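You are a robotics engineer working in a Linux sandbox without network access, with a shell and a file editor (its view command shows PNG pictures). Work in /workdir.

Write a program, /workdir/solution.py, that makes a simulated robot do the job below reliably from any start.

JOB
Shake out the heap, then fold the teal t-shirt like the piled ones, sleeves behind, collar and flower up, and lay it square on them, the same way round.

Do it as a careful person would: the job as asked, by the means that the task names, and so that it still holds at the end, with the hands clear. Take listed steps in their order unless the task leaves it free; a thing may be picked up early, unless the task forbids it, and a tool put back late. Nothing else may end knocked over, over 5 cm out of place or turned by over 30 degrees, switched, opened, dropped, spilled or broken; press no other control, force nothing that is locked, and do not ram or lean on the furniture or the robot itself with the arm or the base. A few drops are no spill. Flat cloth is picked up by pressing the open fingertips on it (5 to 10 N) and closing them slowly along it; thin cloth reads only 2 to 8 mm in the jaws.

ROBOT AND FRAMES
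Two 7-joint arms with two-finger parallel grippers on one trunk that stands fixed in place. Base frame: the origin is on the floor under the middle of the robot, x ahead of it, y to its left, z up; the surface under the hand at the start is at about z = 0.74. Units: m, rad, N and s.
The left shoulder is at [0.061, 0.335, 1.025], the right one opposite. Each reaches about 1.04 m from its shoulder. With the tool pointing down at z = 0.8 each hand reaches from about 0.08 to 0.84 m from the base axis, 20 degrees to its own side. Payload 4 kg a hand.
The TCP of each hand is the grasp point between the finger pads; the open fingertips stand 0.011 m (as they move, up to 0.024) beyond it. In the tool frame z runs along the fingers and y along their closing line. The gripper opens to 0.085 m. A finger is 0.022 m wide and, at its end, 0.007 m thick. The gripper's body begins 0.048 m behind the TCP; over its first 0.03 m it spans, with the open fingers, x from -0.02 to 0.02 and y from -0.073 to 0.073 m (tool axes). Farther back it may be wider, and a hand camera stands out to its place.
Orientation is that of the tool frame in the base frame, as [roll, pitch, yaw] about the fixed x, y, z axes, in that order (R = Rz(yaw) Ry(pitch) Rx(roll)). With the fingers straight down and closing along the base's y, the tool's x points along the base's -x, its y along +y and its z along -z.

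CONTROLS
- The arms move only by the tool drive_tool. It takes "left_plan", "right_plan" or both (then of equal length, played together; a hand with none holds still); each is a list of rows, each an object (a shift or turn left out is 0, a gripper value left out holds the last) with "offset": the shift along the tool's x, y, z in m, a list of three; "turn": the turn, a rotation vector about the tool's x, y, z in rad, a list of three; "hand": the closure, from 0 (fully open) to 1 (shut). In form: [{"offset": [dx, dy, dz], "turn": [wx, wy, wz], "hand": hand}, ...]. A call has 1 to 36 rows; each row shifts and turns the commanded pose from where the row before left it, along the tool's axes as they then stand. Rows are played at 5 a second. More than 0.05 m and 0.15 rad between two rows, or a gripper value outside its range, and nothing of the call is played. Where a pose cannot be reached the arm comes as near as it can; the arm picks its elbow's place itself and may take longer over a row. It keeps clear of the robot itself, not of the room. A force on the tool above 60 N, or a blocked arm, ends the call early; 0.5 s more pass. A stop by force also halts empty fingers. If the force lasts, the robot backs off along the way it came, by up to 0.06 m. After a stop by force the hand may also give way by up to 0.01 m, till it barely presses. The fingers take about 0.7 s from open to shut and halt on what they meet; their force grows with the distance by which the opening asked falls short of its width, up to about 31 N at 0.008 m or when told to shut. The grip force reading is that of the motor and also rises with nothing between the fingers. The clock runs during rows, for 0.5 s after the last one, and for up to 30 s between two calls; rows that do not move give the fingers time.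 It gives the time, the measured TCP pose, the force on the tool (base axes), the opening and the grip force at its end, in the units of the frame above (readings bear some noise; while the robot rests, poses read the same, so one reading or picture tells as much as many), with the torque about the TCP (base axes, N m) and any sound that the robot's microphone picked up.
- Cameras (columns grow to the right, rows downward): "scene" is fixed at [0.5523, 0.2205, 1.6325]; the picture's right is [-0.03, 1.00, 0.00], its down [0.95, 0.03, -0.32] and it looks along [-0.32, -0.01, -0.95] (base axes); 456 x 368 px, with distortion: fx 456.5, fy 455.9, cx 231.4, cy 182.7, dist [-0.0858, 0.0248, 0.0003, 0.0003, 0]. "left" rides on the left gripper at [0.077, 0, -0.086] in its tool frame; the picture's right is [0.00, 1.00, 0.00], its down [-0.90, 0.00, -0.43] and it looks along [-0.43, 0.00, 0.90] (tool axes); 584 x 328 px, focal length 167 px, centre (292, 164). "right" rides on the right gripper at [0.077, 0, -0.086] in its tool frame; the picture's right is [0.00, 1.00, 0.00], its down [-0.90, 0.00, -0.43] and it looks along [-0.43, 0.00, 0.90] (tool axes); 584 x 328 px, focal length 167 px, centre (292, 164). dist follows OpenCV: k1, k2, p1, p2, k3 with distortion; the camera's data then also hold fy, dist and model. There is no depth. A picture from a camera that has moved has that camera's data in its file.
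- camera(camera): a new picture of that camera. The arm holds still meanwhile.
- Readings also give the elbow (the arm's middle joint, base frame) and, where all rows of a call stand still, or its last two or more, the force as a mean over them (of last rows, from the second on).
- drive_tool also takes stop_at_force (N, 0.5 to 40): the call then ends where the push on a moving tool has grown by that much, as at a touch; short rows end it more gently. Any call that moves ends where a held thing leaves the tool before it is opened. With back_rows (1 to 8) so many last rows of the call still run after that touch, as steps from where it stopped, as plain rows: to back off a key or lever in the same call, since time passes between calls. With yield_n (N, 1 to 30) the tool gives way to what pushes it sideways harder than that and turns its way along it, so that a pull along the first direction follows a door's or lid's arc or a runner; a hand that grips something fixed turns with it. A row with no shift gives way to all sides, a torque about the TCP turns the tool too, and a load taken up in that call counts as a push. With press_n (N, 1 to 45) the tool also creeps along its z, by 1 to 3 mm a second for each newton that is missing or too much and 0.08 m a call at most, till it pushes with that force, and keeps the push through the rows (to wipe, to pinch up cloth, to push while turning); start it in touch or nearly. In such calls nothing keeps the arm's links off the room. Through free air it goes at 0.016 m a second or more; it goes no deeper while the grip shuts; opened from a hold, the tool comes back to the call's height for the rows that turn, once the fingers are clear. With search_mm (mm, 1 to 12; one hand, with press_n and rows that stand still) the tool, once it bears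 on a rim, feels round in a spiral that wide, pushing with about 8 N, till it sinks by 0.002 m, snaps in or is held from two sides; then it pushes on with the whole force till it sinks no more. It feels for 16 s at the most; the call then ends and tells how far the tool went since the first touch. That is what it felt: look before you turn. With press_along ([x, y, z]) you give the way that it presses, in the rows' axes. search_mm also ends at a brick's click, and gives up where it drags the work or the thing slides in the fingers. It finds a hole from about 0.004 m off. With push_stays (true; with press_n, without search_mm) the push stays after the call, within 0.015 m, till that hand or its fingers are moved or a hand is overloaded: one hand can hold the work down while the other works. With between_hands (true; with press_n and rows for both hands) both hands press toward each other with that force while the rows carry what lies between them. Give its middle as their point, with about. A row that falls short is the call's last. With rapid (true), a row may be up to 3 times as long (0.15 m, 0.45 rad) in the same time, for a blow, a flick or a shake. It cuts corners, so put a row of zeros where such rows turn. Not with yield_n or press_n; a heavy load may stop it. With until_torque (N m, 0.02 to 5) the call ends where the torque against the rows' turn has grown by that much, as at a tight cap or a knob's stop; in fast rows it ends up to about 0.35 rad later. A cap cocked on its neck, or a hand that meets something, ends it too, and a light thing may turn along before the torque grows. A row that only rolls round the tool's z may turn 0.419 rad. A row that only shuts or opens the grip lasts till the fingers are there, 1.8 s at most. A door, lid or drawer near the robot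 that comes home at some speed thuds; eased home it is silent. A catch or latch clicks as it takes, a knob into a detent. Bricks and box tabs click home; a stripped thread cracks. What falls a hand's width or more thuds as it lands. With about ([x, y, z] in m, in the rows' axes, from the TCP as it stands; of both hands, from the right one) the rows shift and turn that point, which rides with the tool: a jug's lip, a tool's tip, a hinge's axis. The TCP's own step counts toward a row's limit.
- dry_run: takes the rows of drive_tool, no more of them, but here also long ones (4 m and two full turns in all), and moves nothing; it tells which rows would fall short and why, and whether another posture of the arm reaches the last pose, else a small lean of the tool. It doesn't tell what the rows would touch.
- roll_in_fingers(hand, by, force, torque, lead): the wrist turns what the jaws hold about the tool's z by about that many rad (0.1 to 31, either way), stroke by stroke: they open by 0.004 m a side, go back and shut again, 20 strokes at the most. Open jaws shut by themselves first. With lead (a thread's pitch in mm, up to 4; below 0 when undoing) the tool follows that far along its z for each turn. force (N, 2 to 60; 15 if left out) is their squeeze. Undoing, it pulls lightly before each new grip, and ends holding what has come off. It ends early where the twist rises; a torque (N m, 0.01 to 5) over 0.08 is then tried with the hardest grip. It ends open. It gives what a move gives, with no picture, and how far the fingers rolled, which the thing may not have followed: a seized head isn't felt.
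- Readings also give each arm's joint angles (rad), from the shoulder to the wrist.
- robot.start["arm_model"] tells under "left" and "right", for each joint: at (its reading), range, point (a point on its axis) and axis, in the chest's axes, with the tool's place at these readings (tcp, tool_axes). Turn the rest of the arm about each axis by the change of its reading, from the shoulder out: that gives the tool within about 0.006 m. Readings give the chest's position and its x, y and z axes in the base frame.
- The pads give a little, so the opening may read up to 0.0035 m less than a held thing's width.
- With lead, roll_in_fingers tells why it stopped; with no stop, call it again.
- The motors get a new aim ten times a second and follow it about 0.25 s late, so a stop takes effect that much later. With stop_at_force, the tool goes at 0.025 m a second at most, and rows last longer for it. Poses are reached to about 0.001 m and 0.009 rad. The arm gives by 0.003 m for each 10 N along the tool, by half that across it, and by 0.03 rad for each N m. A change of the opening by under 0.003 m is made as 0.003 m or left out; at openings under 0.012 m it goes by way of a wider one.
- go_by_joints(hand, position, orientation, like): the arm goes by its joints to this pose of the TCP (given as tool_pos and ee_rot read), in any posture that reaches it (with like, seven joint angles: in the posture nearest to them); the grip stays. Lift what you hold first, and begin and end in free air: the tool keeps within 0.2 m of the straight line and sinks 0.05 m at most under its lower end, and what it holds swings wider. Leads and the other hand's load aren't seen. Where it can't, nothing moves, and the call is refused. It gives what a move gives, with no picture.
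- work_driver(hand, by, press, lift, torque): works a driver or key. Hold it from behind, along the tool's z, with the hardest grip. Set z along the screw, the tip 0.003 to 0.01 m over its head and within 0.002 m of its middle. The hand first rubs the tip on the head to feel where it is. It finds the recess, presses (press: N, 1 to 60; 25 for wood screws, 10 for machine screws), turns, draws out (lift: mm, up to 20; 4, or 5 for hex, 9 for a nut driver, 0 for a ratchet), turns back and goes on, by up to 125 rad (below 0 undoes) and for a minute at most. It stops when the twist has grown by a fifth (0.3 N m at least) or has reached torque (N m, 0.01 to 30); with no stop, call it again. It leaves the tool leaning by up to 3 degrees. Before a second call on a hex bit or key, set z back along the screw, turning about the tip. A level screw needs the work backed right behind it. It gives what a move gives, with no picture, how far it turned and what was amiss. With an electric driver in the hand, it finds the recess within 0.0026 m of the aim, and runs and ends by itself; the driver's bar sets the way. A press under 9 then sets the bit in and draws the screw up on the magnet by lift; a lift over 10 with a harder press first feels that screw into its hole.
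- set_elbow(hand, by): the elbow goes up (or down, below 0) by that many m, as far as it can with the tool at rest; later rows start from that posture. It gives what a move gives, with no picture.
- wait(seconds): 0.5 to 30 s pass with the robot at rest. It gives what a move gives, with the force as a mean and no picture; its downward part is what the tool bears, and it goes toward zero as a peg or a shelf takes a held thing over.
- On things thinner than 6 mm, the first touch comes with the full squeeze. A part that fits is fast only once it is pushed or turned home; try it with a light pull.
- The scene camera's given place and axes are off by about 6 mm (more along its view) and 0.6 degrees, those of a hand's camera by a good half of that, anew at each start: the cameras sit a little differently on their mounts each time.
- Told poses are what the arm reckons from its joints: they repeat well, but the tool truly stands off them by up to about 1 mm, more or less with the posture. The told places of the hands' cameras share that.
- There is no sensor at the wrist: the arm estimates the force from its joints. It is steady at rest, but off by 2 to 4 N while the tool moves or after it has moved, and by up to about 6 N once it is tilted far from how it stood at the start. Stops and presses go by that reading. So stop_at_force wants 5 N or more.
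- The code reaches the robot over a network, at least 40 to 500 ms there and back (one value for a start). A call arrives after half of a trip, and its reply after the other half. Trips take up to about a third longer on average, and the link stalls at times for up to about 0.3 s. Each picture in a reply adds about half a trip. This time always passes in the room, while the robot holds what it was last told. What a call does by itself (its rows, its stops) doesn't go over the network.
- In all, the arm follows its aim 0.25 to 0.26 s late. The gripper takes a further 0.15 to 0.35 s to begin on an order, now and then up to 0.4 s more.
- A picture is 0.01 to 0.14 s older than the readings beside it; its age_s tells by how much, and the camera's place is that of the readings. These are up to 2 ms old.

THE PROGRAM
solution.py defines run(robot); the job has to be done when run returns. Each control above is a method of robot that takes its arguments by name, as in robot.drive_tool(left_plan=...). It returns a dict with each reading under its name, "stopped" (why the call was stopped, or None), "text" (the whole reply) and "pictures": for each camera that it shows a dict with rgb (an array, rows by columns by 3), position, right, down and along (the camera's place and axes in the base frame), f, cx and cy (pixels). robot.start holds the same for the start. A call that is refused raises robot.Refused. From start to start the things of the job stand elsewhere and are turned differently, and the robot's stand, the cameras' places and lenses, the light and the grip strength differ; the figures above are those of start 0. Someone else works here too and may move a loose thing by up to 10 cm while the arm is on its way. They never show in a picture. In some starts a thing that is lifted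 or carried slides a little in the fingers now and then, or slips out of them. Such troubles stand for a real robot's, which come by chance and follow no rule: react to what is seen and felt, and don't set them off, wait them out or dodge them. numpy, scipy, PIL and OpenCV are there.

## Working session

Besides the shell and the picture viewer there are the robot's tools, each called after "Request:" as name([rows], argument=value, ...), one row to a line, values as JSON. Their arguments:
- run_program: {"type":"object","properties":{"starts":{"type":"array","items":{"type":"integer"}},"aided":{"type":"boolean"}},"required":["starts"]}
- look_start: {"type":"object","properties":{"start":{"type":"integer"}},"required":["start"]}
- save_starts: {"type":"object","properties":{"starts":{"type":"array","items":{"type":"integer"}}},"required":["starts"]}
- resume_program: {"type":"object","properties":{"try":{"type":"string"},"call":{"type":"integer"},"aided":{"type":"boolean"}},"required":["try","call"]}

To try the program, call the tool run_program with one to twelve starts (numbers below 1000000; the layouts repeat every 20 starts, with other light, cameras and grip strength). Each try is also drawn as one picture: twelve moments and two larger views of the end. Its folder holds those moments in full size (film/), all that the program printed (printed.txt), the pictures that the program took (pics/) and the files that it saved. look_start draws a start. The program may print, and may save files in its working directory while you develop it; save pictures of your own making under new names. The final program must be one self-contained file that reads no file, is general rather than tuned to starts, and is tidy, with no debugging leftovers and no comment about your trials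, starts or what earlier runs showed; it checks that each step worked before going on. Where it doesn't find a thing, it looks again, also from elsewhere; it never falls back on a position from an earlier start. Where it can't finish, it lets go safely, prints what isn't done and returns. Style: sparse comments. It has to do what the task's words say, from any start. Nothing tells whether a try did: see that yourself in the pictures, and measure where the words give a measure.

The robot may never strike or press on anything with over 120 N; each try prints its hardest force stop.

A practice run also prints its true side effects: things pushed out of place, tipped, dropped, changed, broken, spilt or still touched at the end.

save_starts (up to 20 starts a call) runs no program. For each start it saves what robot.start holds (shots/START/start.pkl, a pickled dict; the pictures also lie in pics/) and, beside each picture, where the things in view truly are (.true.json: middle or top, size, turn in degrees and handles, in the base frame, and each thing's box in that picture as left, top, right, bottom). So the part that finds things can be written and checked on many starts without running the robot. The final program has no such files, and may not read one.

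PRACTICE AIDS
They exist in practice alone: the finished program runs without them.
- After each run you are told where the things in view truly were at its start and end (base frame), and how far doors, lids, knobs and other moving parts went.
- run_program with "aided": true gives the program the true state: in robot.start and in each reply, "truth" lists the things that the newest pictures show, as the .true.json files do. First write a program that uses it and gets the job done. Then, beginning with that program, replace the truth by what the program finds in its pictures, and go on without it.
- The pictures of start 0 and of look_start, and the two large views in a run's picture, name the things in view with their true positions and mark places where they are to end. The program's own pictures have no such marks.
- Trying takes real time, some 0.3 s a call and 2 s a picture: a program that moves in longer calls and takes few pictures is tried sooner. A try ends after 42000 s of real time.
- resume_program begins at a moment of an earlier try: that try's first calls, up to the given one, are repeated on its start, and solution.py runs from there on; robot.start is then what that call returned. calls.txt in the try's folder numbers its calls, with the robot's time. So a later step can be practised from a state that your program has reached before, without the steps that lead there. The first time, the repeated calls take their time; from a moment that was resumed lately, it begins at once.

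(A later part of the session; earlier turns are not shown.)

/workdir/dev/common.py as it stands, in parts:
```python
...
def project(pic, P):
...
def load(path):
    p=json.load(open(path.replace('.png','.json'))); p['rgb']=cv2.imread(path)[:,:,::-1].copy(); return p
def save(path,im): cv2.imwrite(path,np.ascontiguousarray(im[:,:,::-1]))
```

View /tmp/a.png

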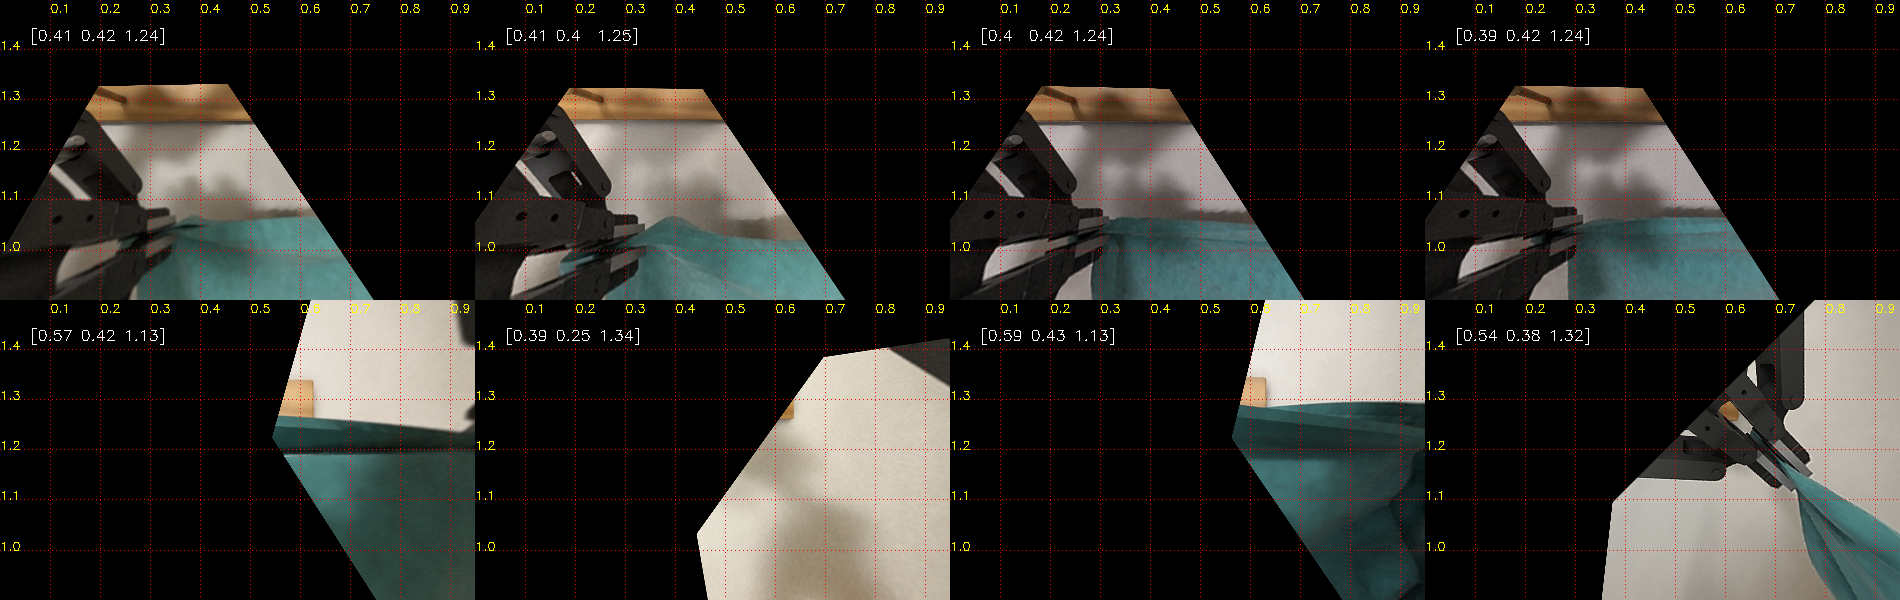

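```bash
cd /workdir; R=runs/008_start; BOX="(0.28,0.78,0.18,0.58)" python3 dev/om.py /tmp/a.png 5 0.0011 ${R}0/c148_left.png ${R}1/c115_left.png ${R}3/c112_left.png ${R}6/c092_left.png ${R}9/c094_left.png ${R}7/c144_left.png ${R}0/c061_left.png ${R}1/c076_left.png ${R}3/c073_left.png ${R}6/c059_left.png ${R}7/c108_left.png ${R}9/c060_left.png ${R}0/c115_left.png ${R}6/c073_left.png ${R}9/c075_left.png
```

```text
(no output)
```

View /tmp/a.png

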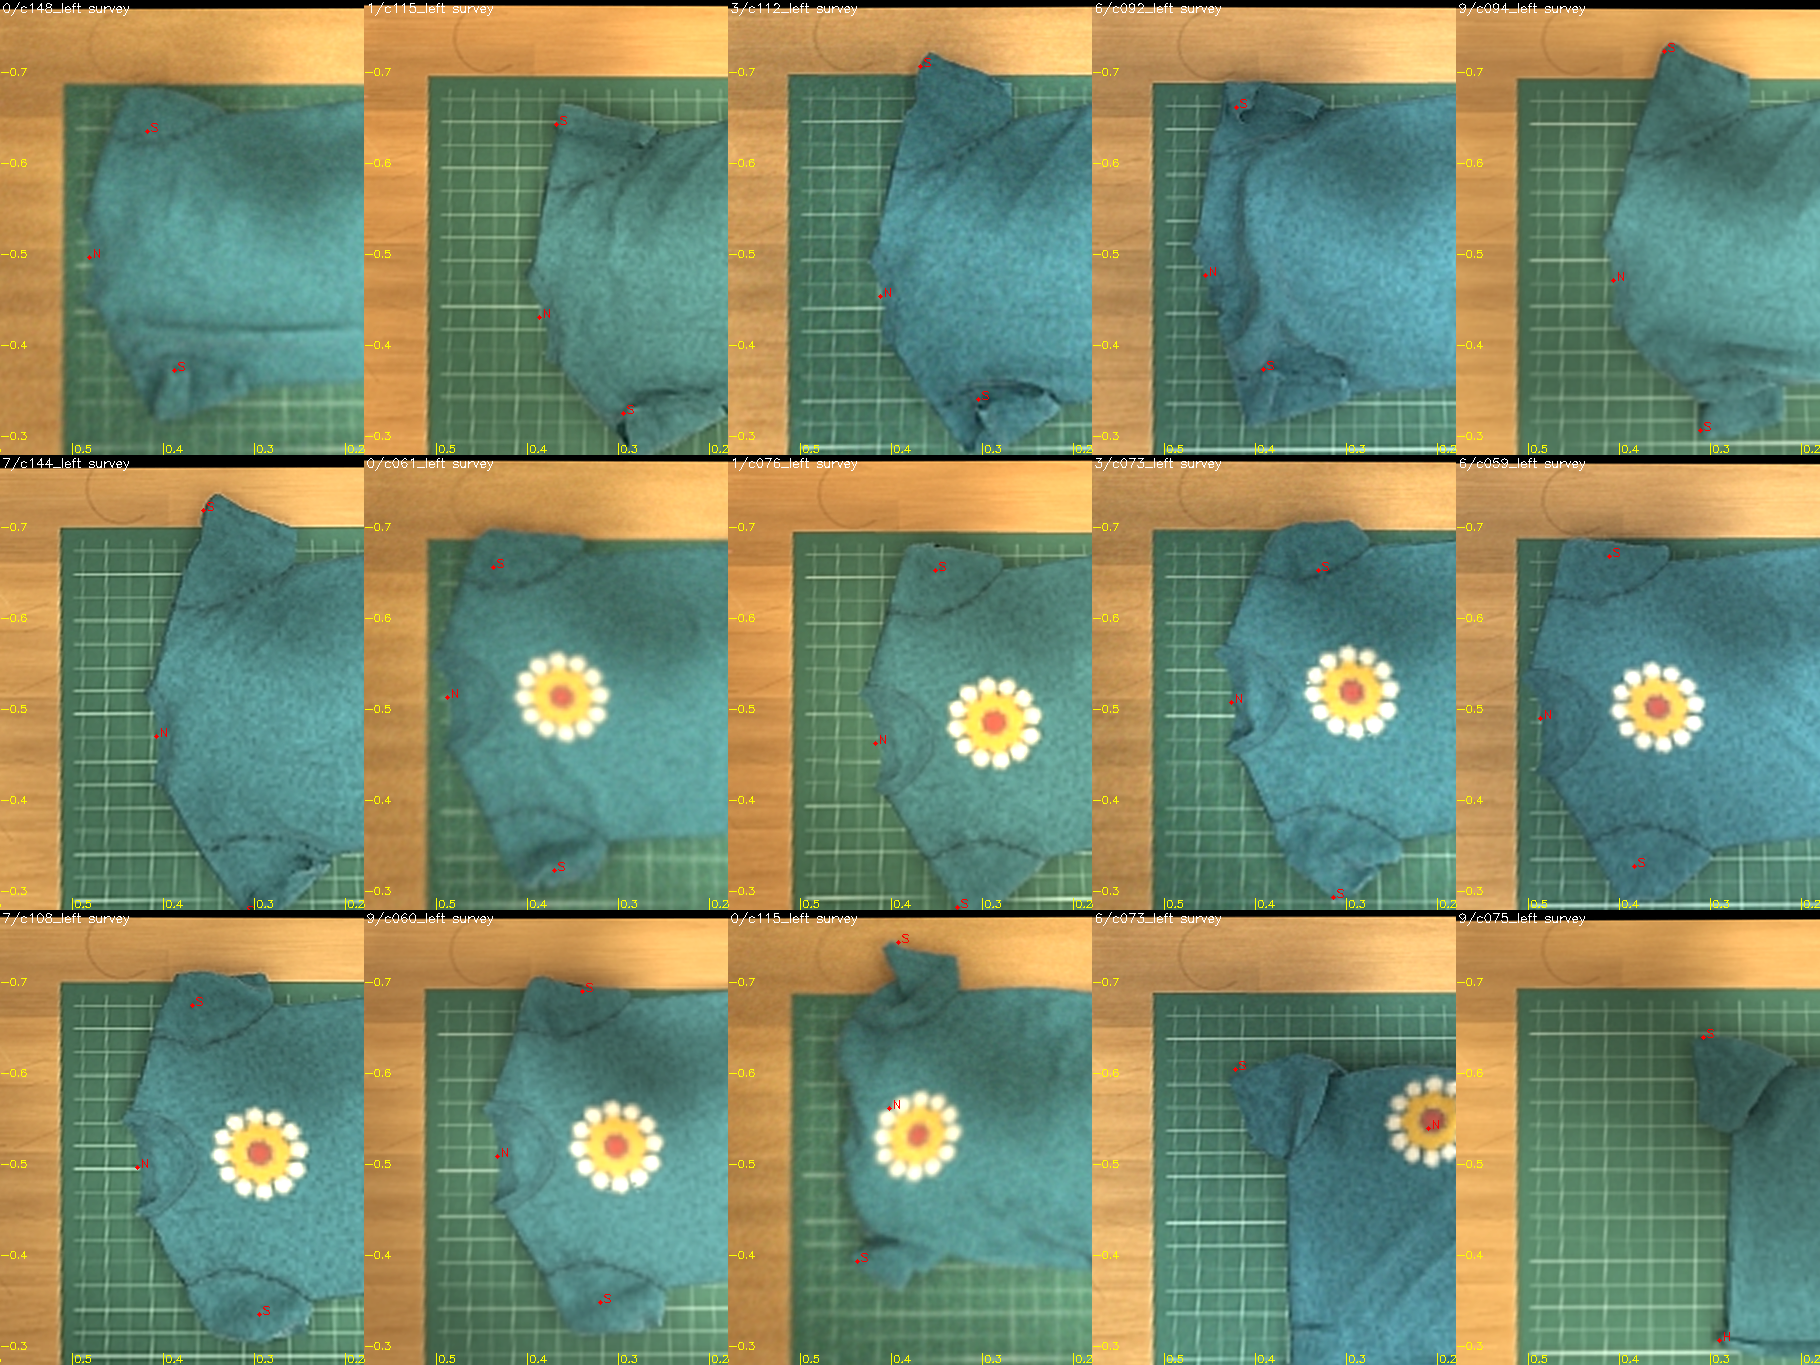

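```bash
cd /workdir; python3 - <<'E'
import json,glob,numpy as np,re
np.set_printoptions(precision=3,suppress=True,linewidth=200)
for d in (1,3,6,9):
    fs=sorted(glob.glob(f'runs/008_start{d}/c*.json')); ps=[json.load(open(f)) for f in fs]
    pile=max([t for t in ps[-2]['truth'] if t['name'].startswith('folded')],key=lambda t:t['centre'][2]); c=np.array(pile['centre'][:2]); a=np.radians(pile['yaw']+90)
    Rm=np.array([[np.cos(a),np.sin(a)],[-np.sin(a),np.cos(a)]]); loc=lambda p:(np.array(p)[...,:2]-c)@Rm.T
    log=open(f'runs/008_start{d}/log.txt').read(); m=re.findall(r'# pile \[(.*), (.*)\] (\S+)',log)[-1]
    print('== start',d,'est pile',loc([float(m[0]),float(m[1])]),float(m[2])-np.degrees(a)); print('\n'.join(re.findall(r'# after.*',log)))
    last=None
    for f,p in zip(fs,ps):
        if not any(k in p['tag'] for k in('fold','place')): continue
        t=[t for t in p['truth'] if t['name']=='teal t-shirt']
        if not t or 'fold_side' in p['tag']: continue
        t=t[0]; key=p['tag']
        if key==last and key!='place': continue
        last=key
        H=np.array([p['hands'][h][0] for h in ('left','right')])
        on=t['centre'][1]<0
        L=loc if on else (lambda p:np.array(p)[...,:2])
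        print(f[-14:-5],p['tag'].ljust(18),'cor',L(t['corners']).ravel(),'neck',L(t['neck']),'hem',L(t['own_corners'][:2]).ravel(),'hands',L(H).ravel(),t['top_z'])
E
```

```text
== start 1 est pile [0.003 0.004] -1.029
# after side 0.957 0.226 0.405 98.23 [0.49, -0.007]
# after side 0.952 0.167 0.406 99.73 [0.51, -0.003]
# after hem 0.951 0.163 0.198 100.73 [0.481, 0.186]
c128_left fold/survey        cor [ 0.593  0.024  0.518  0.396  0.275  0.283  0.386 -0.004] neck [0.443 0.389] hem [0.503 0.026 0.406 0.024] hands [ 0.466  0.288  0.441 -0.08 ] 0.782
c143_left fold/pinch/drift   cor [ 0.584  0.024  0.502  0.395  0.373  0.379  0.436 -0.011] neck [0.427 0.387] hem [0.494 0.023 0.474 0.026] hands [ 0.575  0.025  0.442 -0.01 ] 0.781
c147_left fold/pinch         cor [ 0.587  0.03   0.511  0.38   0.382  0.366  0.424 -0.001] neck [0.436 0.373] hem [0.5   0.007 0.477 0.018] hands [0.571 0.027 0.443 0.004] 0.784
150_scene fold/fold_over     cor [0.554 0.214 0.515 0.386 0.38  0.368 0.403 0.182] neck [0.436 0.376] hem [0.435 0.343 0.429 0.341] hands [0.51  0.348 0.394 0.329] 0.791
c154_left fold/survey        cor [0.556 0.209 0.515 0.381 0.38  0.361 0.405 0.176] neck [0.436 0.371] hem [0.429 0.365 0.425 0.347] hands [ 0.467  0.291  0.44  -0.079] 0.79
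c156_left place/pinch/drift  cor [0.556 0.209 0.515 0.381 0.38  0.361 0.405 0.176] neck [0.436 0.371] hem [0.429 0.365 0.425 0.347] hands [0.546 0.21  0.413 0.18 ] 0.79
c160_left place/pinch        cor [0.561 0.213 0.522 0.372 0.385 0.357 0.402 0.186] neck [0.442 0.363] hem [0.439 0.358 0.429 0.333] hands [0.543 0.211 0.415 0.189] 0.787
163_scene place              cor [ 0.176  0.073  0.124  0.08   0.114 -0.073  0.178 -0.066] neck [ 0.174 -0.01 ] hem [ 0.115  0.026  0.137 -0.058] hands [ 0.157  0.066  0.155 -0.064] 1.03
164_right place              cor [ 0.176  0.073  0.128  0.079  0.123 -0.078  0.181 -0.067] neck [ 0.177 -0.01 ] hem [ 0.123  0.025  0.142 -0.06 ] hands [ 0.157  0.066  0.155 -0.064] 1.03
166_scene place              cor [ 0.104  0.087 -0.078  0.083 -0.08  -0.073  0.101 -0.094] neck [0.104 0.002] hem [ 0.107  0.024  0.107 -0.072] hands [-0.075  0.069 -0.079 -0.061] 0.829
167_right place              cor [ 0.104  0.087 -0.078  0.083 -0.08  -0.073  0.101 -0.094] neck [0.104 0.002] hem [ 0.107  0.024  0.107 -0.072] hands [-0.075  0.069 -0.079 -0.061] 0.829
171_right place/flower_ray   cor [ 0.103  0.087 -0.091  0.082 -0.091 -0.068  0.101 -0.094] neck [0.105 0.004] hem [ 0.107  0.024  0.107 -0.073] hands [-0.038  0.538 -0.065 -0.008] 0.831
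c172_left place              cor [ 0.103  0.087 -0.091  0.082 -0.091 -0.068  0.101 -0.094] neck [0.105 0.004] hem [ 0.107  0.024  0.107 -0.073] hands [-0.038  0.538 -0.065 -0.008] 0.831
== start 3 est pile [-0.001 -0.002] 1.2020000000000004
# after side 0.964 0.236 0.423 99.23 [0.512, -0.002]
# after side 0.959 0.186 0.425 100.23 [0.525, 0.002]
# after hem 0.952 0.18 0.229 100.23 [0.492, 0.217]
c124_left fold/survey        cor [0.617 0.026 0.551 0.409 0.301 0.319 0.402 0.002] neck [0.466 0.411] hem [0.544 0.019 0.416 0.02 ] hands [ 0.465  0.292  0.44  -0.082] 0.773
c138_left fold/pinch/drift   cor [ 0.605  0.029  0.533  0.408  0.389  0.407  0.45  -0.004] neck [0.442 0.411] hem [0.532 0.018 0.475 0.026] hands [ 0.601  0.036  0.449 -0.005] 0.791
c141_left fold/pinch         cor [ 0.613  0.045  0.537  0.395  0.396  0.392  0.436 -0.004] neck [0.452 0.397] hem [0.554 0.01  0.478 0.008] hands [0.596 0.04  0.449 0.002] 0.79
144_scene fold/fold_over     cor [0.572 0.254 0.538 0.409 0.393 0.394 0.409 0.206] neck [0.448 0.4  ] hem [0.456 0.404 0.421 0.375] hands [0.521 0.402 0.39  0.367] 0.791
c148_left fold/survey        cor [0.573 0.247 0.531 0.425 0.396 0.4   0.409 0.203] neck [0.451 0.396] hem [0.455 0.435 0.423 0.398] hands [ 0.466  0.292  0.441 -0.081] 0.792
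c150_left place/pinch/drift  cor [0.573 0.247 0.531 0.425 0.396 0.4   0.409 0.203] neck [0.451 0.396] hem [0.455 0.435 0.423 0.398] hands [0.564 0.252 0.422 0.207] 0.792
c153_left place/pinch        cor [0.573 0.247 0.539 0.41  0.396 0.38  0.409 0.204] neck [0.458 0.387] hem [0.467 0.424 0.431 0.386] hands [0.555 0.251 0.419 0.21 ] 0.786
156_scene place              cor [ 0.171  0.086  0.121  0.08   0.101 -0.077  0.162 -0.074] neck [0.172 0.007] hem [ 0.143  0.032  0.127 -0.059] hands [ 0.152  0.076  0.151 -0.069] 1.065
157_right place              cor [ 0.171  0.086  0.119  0.08   0.097 -0.076  0.162 -0.074] neck [0.168 0.007] hem [ 0.141  0.031  0.122 -0.059] hands [ 0.152  0.076  0.151 -0.069] 1.065
159_scene place              cor [ 0.099  0.096 -0.093  0.093 -0.099 -0.086  0.059 -0.096] neck [0.079 0.005] hem [ 0.107  0.052  0.065 -0.079] hands [-0.091  0.07  -0.1   -0.074] 0.829
160_right place              cor [ 0.099  0.096 -0.093  0.093 -0.099 -0.086  0.059 -0.096] neck [0.078 0.005] hem [ 0.106  0.052  0.065 -0.079] hands [-0.091  0.07  -0.1   -0.074] 0.829
164_right place/flower_ray   cor [ 0.099  0.096 -0.109  0.089 -0.114 -0.076  0.06  -0.097] neck [0.08  0.006] hem [ 0.107  0.052  0.067 -0.081] hands [ 0.018  0.544 -0.071 -0.006] 0.83
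c165_left place              cor [ 0.099  0.096 -0.109  0.089 -0.114 -0.076  0.06  -0.097] neck [0.08  0.006] hem [ 0.107  0.052  0.067 -0.081] hands [ 0.018  0.544 -0.071 -0.006] 0.83
== start 6 est pile [-0.002  0.004] -1.911999999999999
# after side 0.971 0.235 0.432 95.23 [0.502, 0.05]
# after side 0.956 0.183 0.436 95.23 [0.518, 0.05]
# after hem 0.952 0.18 0.222 89.23 [0.493, 0.265]
c104_left fold/survey        cor [0.617 0.06  0.539 0.49  0.316 0.4   0.404 0.041] neck [0.491 0.473] hem [0.55  0.069 0.401 0.05 ] hands [ 0.464  0.292  0.439 -0.081] 0.777
c119_left fold/pinch/drift   cor [0.605 0.057 0.55  0.479 0.411 0.455 0.436 0.036] neck [0.481 0.474] hem [0.54  0.067 0.478 0.049] hands [0.59  0.066 0.441 0.049] 0.778
c122_left fold/pinch         cor [0.61  0.066 0.559 0.46  0.419 0.44  0.436 0.053] neck [0.49  0.458] hem [0.546 0.052 0.465 0.051] hands [0.591 0.067 0.444 0.055] 0.777
125_scene fold/fold_over     cor [0.591 0.278 0.57  0.46  0.41  0.456 0.417 0.272] neck [0.491 0.458] hem [0.496 0.462 0.435 0.439] hands [0.547 0.453 0.413 0.441] 0.789
c129_left fold/survey        cor [0.588 0.265 0.565 0.479 0.417 0.488 0.413 0.266] neck [0.493 0.45 ] hem [0.494 0.463 0.449 0.493] hands [ 0.466  0.29   0.438 -0.079] 0.787
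c131_left place/pinch/drift  cor [0.588 0.265 0.565 0.479 0.417 0.488 0.413 0.266] neck [0.493 0.45 ] hem [0.494 0.463 0.449 0.493] hands [0.566 0.28  0.419 0.278] 0.787
c134_left place/pinch        cor [0.59  0.272 0.58  0.456 0.42  0.476 0.413 0.28 ] neck [0.501 0.44 ] hem [0.5   0.453 0.453 0.48 ] hands [0.563 0.277 0.421 0.283] 0.777
137_scene place              cor [ 0.177  0.088  0.125  0.084  0.096 -0.086  0.153 -0.079] neck [ 0.163 -0.003] hem [ 0.15   0.02   0.123 -0.058] hands [ 0.153  0.07   0.146 -0.069] 1.054
138_right place              cor [ 0.177  0.088  0.12   0.087  0.094 -0.084  0.153 -0.079] neck [ 0.157 -0.003] hem [ 0.139  0.022  0.12  -0.057] hands [ 0.153  0.07   0.146 -0.069] 1.054
140_scene place              cor [ 0.089  0.098 -0.097  0.1   -0.099 -0.072  0.078 -0.089] neck [0.077 0.001] hem [ 0.092  0.043  0.081 -0.055] hands [-0.091  0.078 -0.097 -0.063] 0.827
141_right place              cor [ 0.089  0.098 -0.097  0.1   -0.099 -0.072  0.078 -0.089] neck [0.077 0.001] hem [ 0.092  0.043  0.081 -0.055] hands [-0.091  0.078 -0.097 -0.063] 0.827
145_right place/flower_ray   cor [ 0.089  0.099 -0.106  0.105 -0.12  -0.064  0.078 -0.09 ] neck [0.078 0.001] hem [ 0.093  0.042  0.081 -0.056] hands [-0.128  0.417 -0.07  -0.016] 0.831
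c146_left place              cor [ 0.089  0.099 -0.106  0.105 -0.12  -0.064  0.078 -0.09 ] neck [0.078 0.001] hem [ 0.093  0.042  0.081 -0.056] hands [-0.128  0.417 -0.07  -0.016] 0.831
== start 9 est pile [-0.006  0.003] 0.7439999999999998
# after side 0.962 0.225 0.407 98.73 [0.51, 0.005]
# after side 0.931 0.161 0.408 98.23 [0.529, 0.009]
# after hem 0.945 0.158 0.202 101.23 [0.504, 0.215]
c106_left fold/survey        cor [ 0.599  0.021  0.557  0.404  0.296  0.302  0.399 -0.005] neck [0.482 0.405] hem [0.511 0.046 0.4   0.014] hands [ 0.465  0.291  0.439 -0.083] 0.772
c120_left fold/pinch/drift   cor [ 0.586  0.018  0.538  0.405  0.409  0.399  0.456 -0.003] neck [0.463 0.403] hem [0.499 0.043 0.517 0.02 ] hands [0.597 0.04  0.46  0.003] 0.785
c123_left fold/pinch         cor [0.602 0.04  0.541 0.389 0.412 0.384 0.452 0.005] neck [0.466 0.388] hem [0.511 0.017 0.51  0.005] hands [0.594 0.039 0.456 0.009] 0.791
126_scene fold/fold_over     cor [0.577 0.241 0.536 0.404 0.405 0.39  0.433 0.2  ] neck [0.458 0.396] hem [0.457 0.359 0.467 0.342] hands [0.538 0.371 0.413 0.344] 0.805
c130_left fold/survey        cor [0.578 0.238 0.537 0.403 0.404 0.389 0.433 0.198] neck [0.458 0.395] hem [0.456 0.373 0.461 0.403] hands [ 0.466  0.292  0.44  -0.081] 0.789
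c132_left place/pinch/drift  cor [0.578 0.238 0.537 0.403 0.404 0.389 0.433 0.198] neck [0.458 0.395] hem [0.456 0.373 0.461 0.403] hands [0.569 0.248 0.435 0.205] 0.789
c135_left place/pinch        cor [0.578 0.25  0.54  0.393 0.406 0.378 0.425 0.208] neck [0.461 0.385] hem [0.458 0.362 0.46  0.387] hands [0.57  0.25  0.43  0.209] 0.79
138_scene place              cor [ 0.174  0.073  0.117  0.074  0.112 -0.07   0.175 -0.055] neck [0.171 0.017] hem [ 0.132  0.021  0.132 -0.032] hands [ 0.148  0.081  0.147 -0.067] 1.035
139_right place              cor [ 0.175  0.073  0.118  0.073  0.112 -0.07   0.175 -0.055] neck [0.172 0.016] hem [ 0.134  0.02   0.133 -0.032] hands [ 0.148  0.081  0.147 -0.067] 1.035
141_scene place              cor [ 0.101  0.096 -0.082  0.084 -0.09  -0.074  0.086 -0.085] neck [0.087 0.022] hem [ 0.111  0.041  0.101 -0.048] hands [-0.08   0.077 -0.089 -0.071] 0.83
142_right place              cor [ 0.101  0.096 -0.082  0.084 -0.09  -0.074  0.086 -0.085] neck [0.087 0.022] hem [ 0.111  0.042  0.101 -0.048] hands [-0.08   0.077 -0.089 -0.071] 0.83
146_right place/flower_ray   cor [ 0.099  0.097 -0.104  0.082 -0.103 -0.072  0.084 -0.085] neck [0.087 0.022] hem [ 0.11   0.042  0.101 -0.048] hands [-0.025  0.593 -0.075 -0.007] 0.832
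c147_left place              cor [ 0.099  0.097 -0.104  0.082 -0.103 -0.072  0.084 -0.085] neck [0.087 0.022] hem [ 0.11   0.042  0.101 -0.048] hands [-0.025  0.593 -0.075 -0.007] 0.832
```

```bash
cd /workdir; R=runs/008_start; grep -h "^# side" ${R}{1,3,6,9}/log.txt; python3 - <<'E'
import sys,re,glob; sys.path.insert(0,'dev')
from common import *
rows=[]
for d in (1,3,6,9):
    L=open(f'runs/008_start{d}/log.txt').read().split('\n')
    idx=[i for i,l in enumerate(L) if l.startswith('# after')]; first=[i for i,l in enumerate(L) if l.startswith('# body')][-1]
    m=re.match(r'# body (\S+) (\S+) (\S+) (\S+) \[(\S+), (\S+)\]',L[first]); a=np.radians(float(m[4])); o=np.array([float(m[5]),float(m[6])]); u=np.array([np.cos(a),np.sin(a)]); v=np.array([-u[1],u[0]])
    ims=[]
    for i in [first]+idx:
        p=load(f'runs/008_start{d}/c{int(L[i-1].split()[0]):03d}_left.png'); res=0.0011
        T,S=np.meshgrid(np.arange(-0.24,0.24,res),np.arange(0.47,-0.04,-res),indexing='ij')
        P=o+S[...,None]*u+T[...,None]*v; U,V=project(p,np.dstack([P,np.full_like(S,0.748)]))
        im=cv2.remap(p['rgb'],U.astype('f4'),V.astype('f4'),cv2.INTER_CUBIC); im=np.clip(im*(150/np.percentile(im[...,1],70)),0,255).astype('u1')
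        for t in (-0.0945,0,0.0945): im[int((t+0.24)/res),::3]=(255,255,0)
        for s in (0,0.2,0.43): im[::3,int((0.47-s)/res)]=(255,255,0)
        t=[t for t in p['truth'] if t['name']=='teal t-shirt'][0]
        for k,q in zip('HHSSN',t['own_corners']+[t['neck']]):
            q=np.array(q[:2])-o; c=(int((0.47-q@u)/res),int((q@v+0.24)/res)); cv2.circle(im,c,2,(255,0,0),-1); cv2.putText(im,k,c,0,0.4,(255,0,0))
        ims.append(im)
    rows.append(np.hstack(ims))
save('/tmp/a.png',np.vstack(rows))
E
```

```text
# side -1 {left: [0.326, -0.176], right: [0.021, -0.152]} {left: [-0.179, -0.032], right: [-0.133, -0.024]}
# side 1 {left: [0.313, 0.141], right: [0.021, 0.089]} {left: [0.179, 0.026], right: [0.076, 0.011]}
# side -1 {left: [0.316, -0.209], right: [0.022, -0.147]} {left: [-0.227, -0.039], right: [-0.105, -0.018]}
# side 1 {left: [0.333, 0.138], right: [0.023, 0.101]} {left: [0.138, 0.022], right: [0.066, 0.011]}
# side -1 {left: [0.358, -0.167], right: [0.02, -0.144]} {left: [-0.154, -0.015], right: [-0.11, -0.011]}
# side 1 {left: [0.361, 0.133], right: [0.018, 0.099]} {left: [0.14, 0.013], right: [0.072, 0.007]}
# side -1 {left: [0.29, -0.211], right: [0.024, -0.144]} {left: [-0.247, -0.038], right: [-0.113, -0.017]}
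# side 1 {left: [0.32, 0.14], right: [0.02, 0.097]} {left: [0.162, 0.025], right: [0.077, 0.012]}
```

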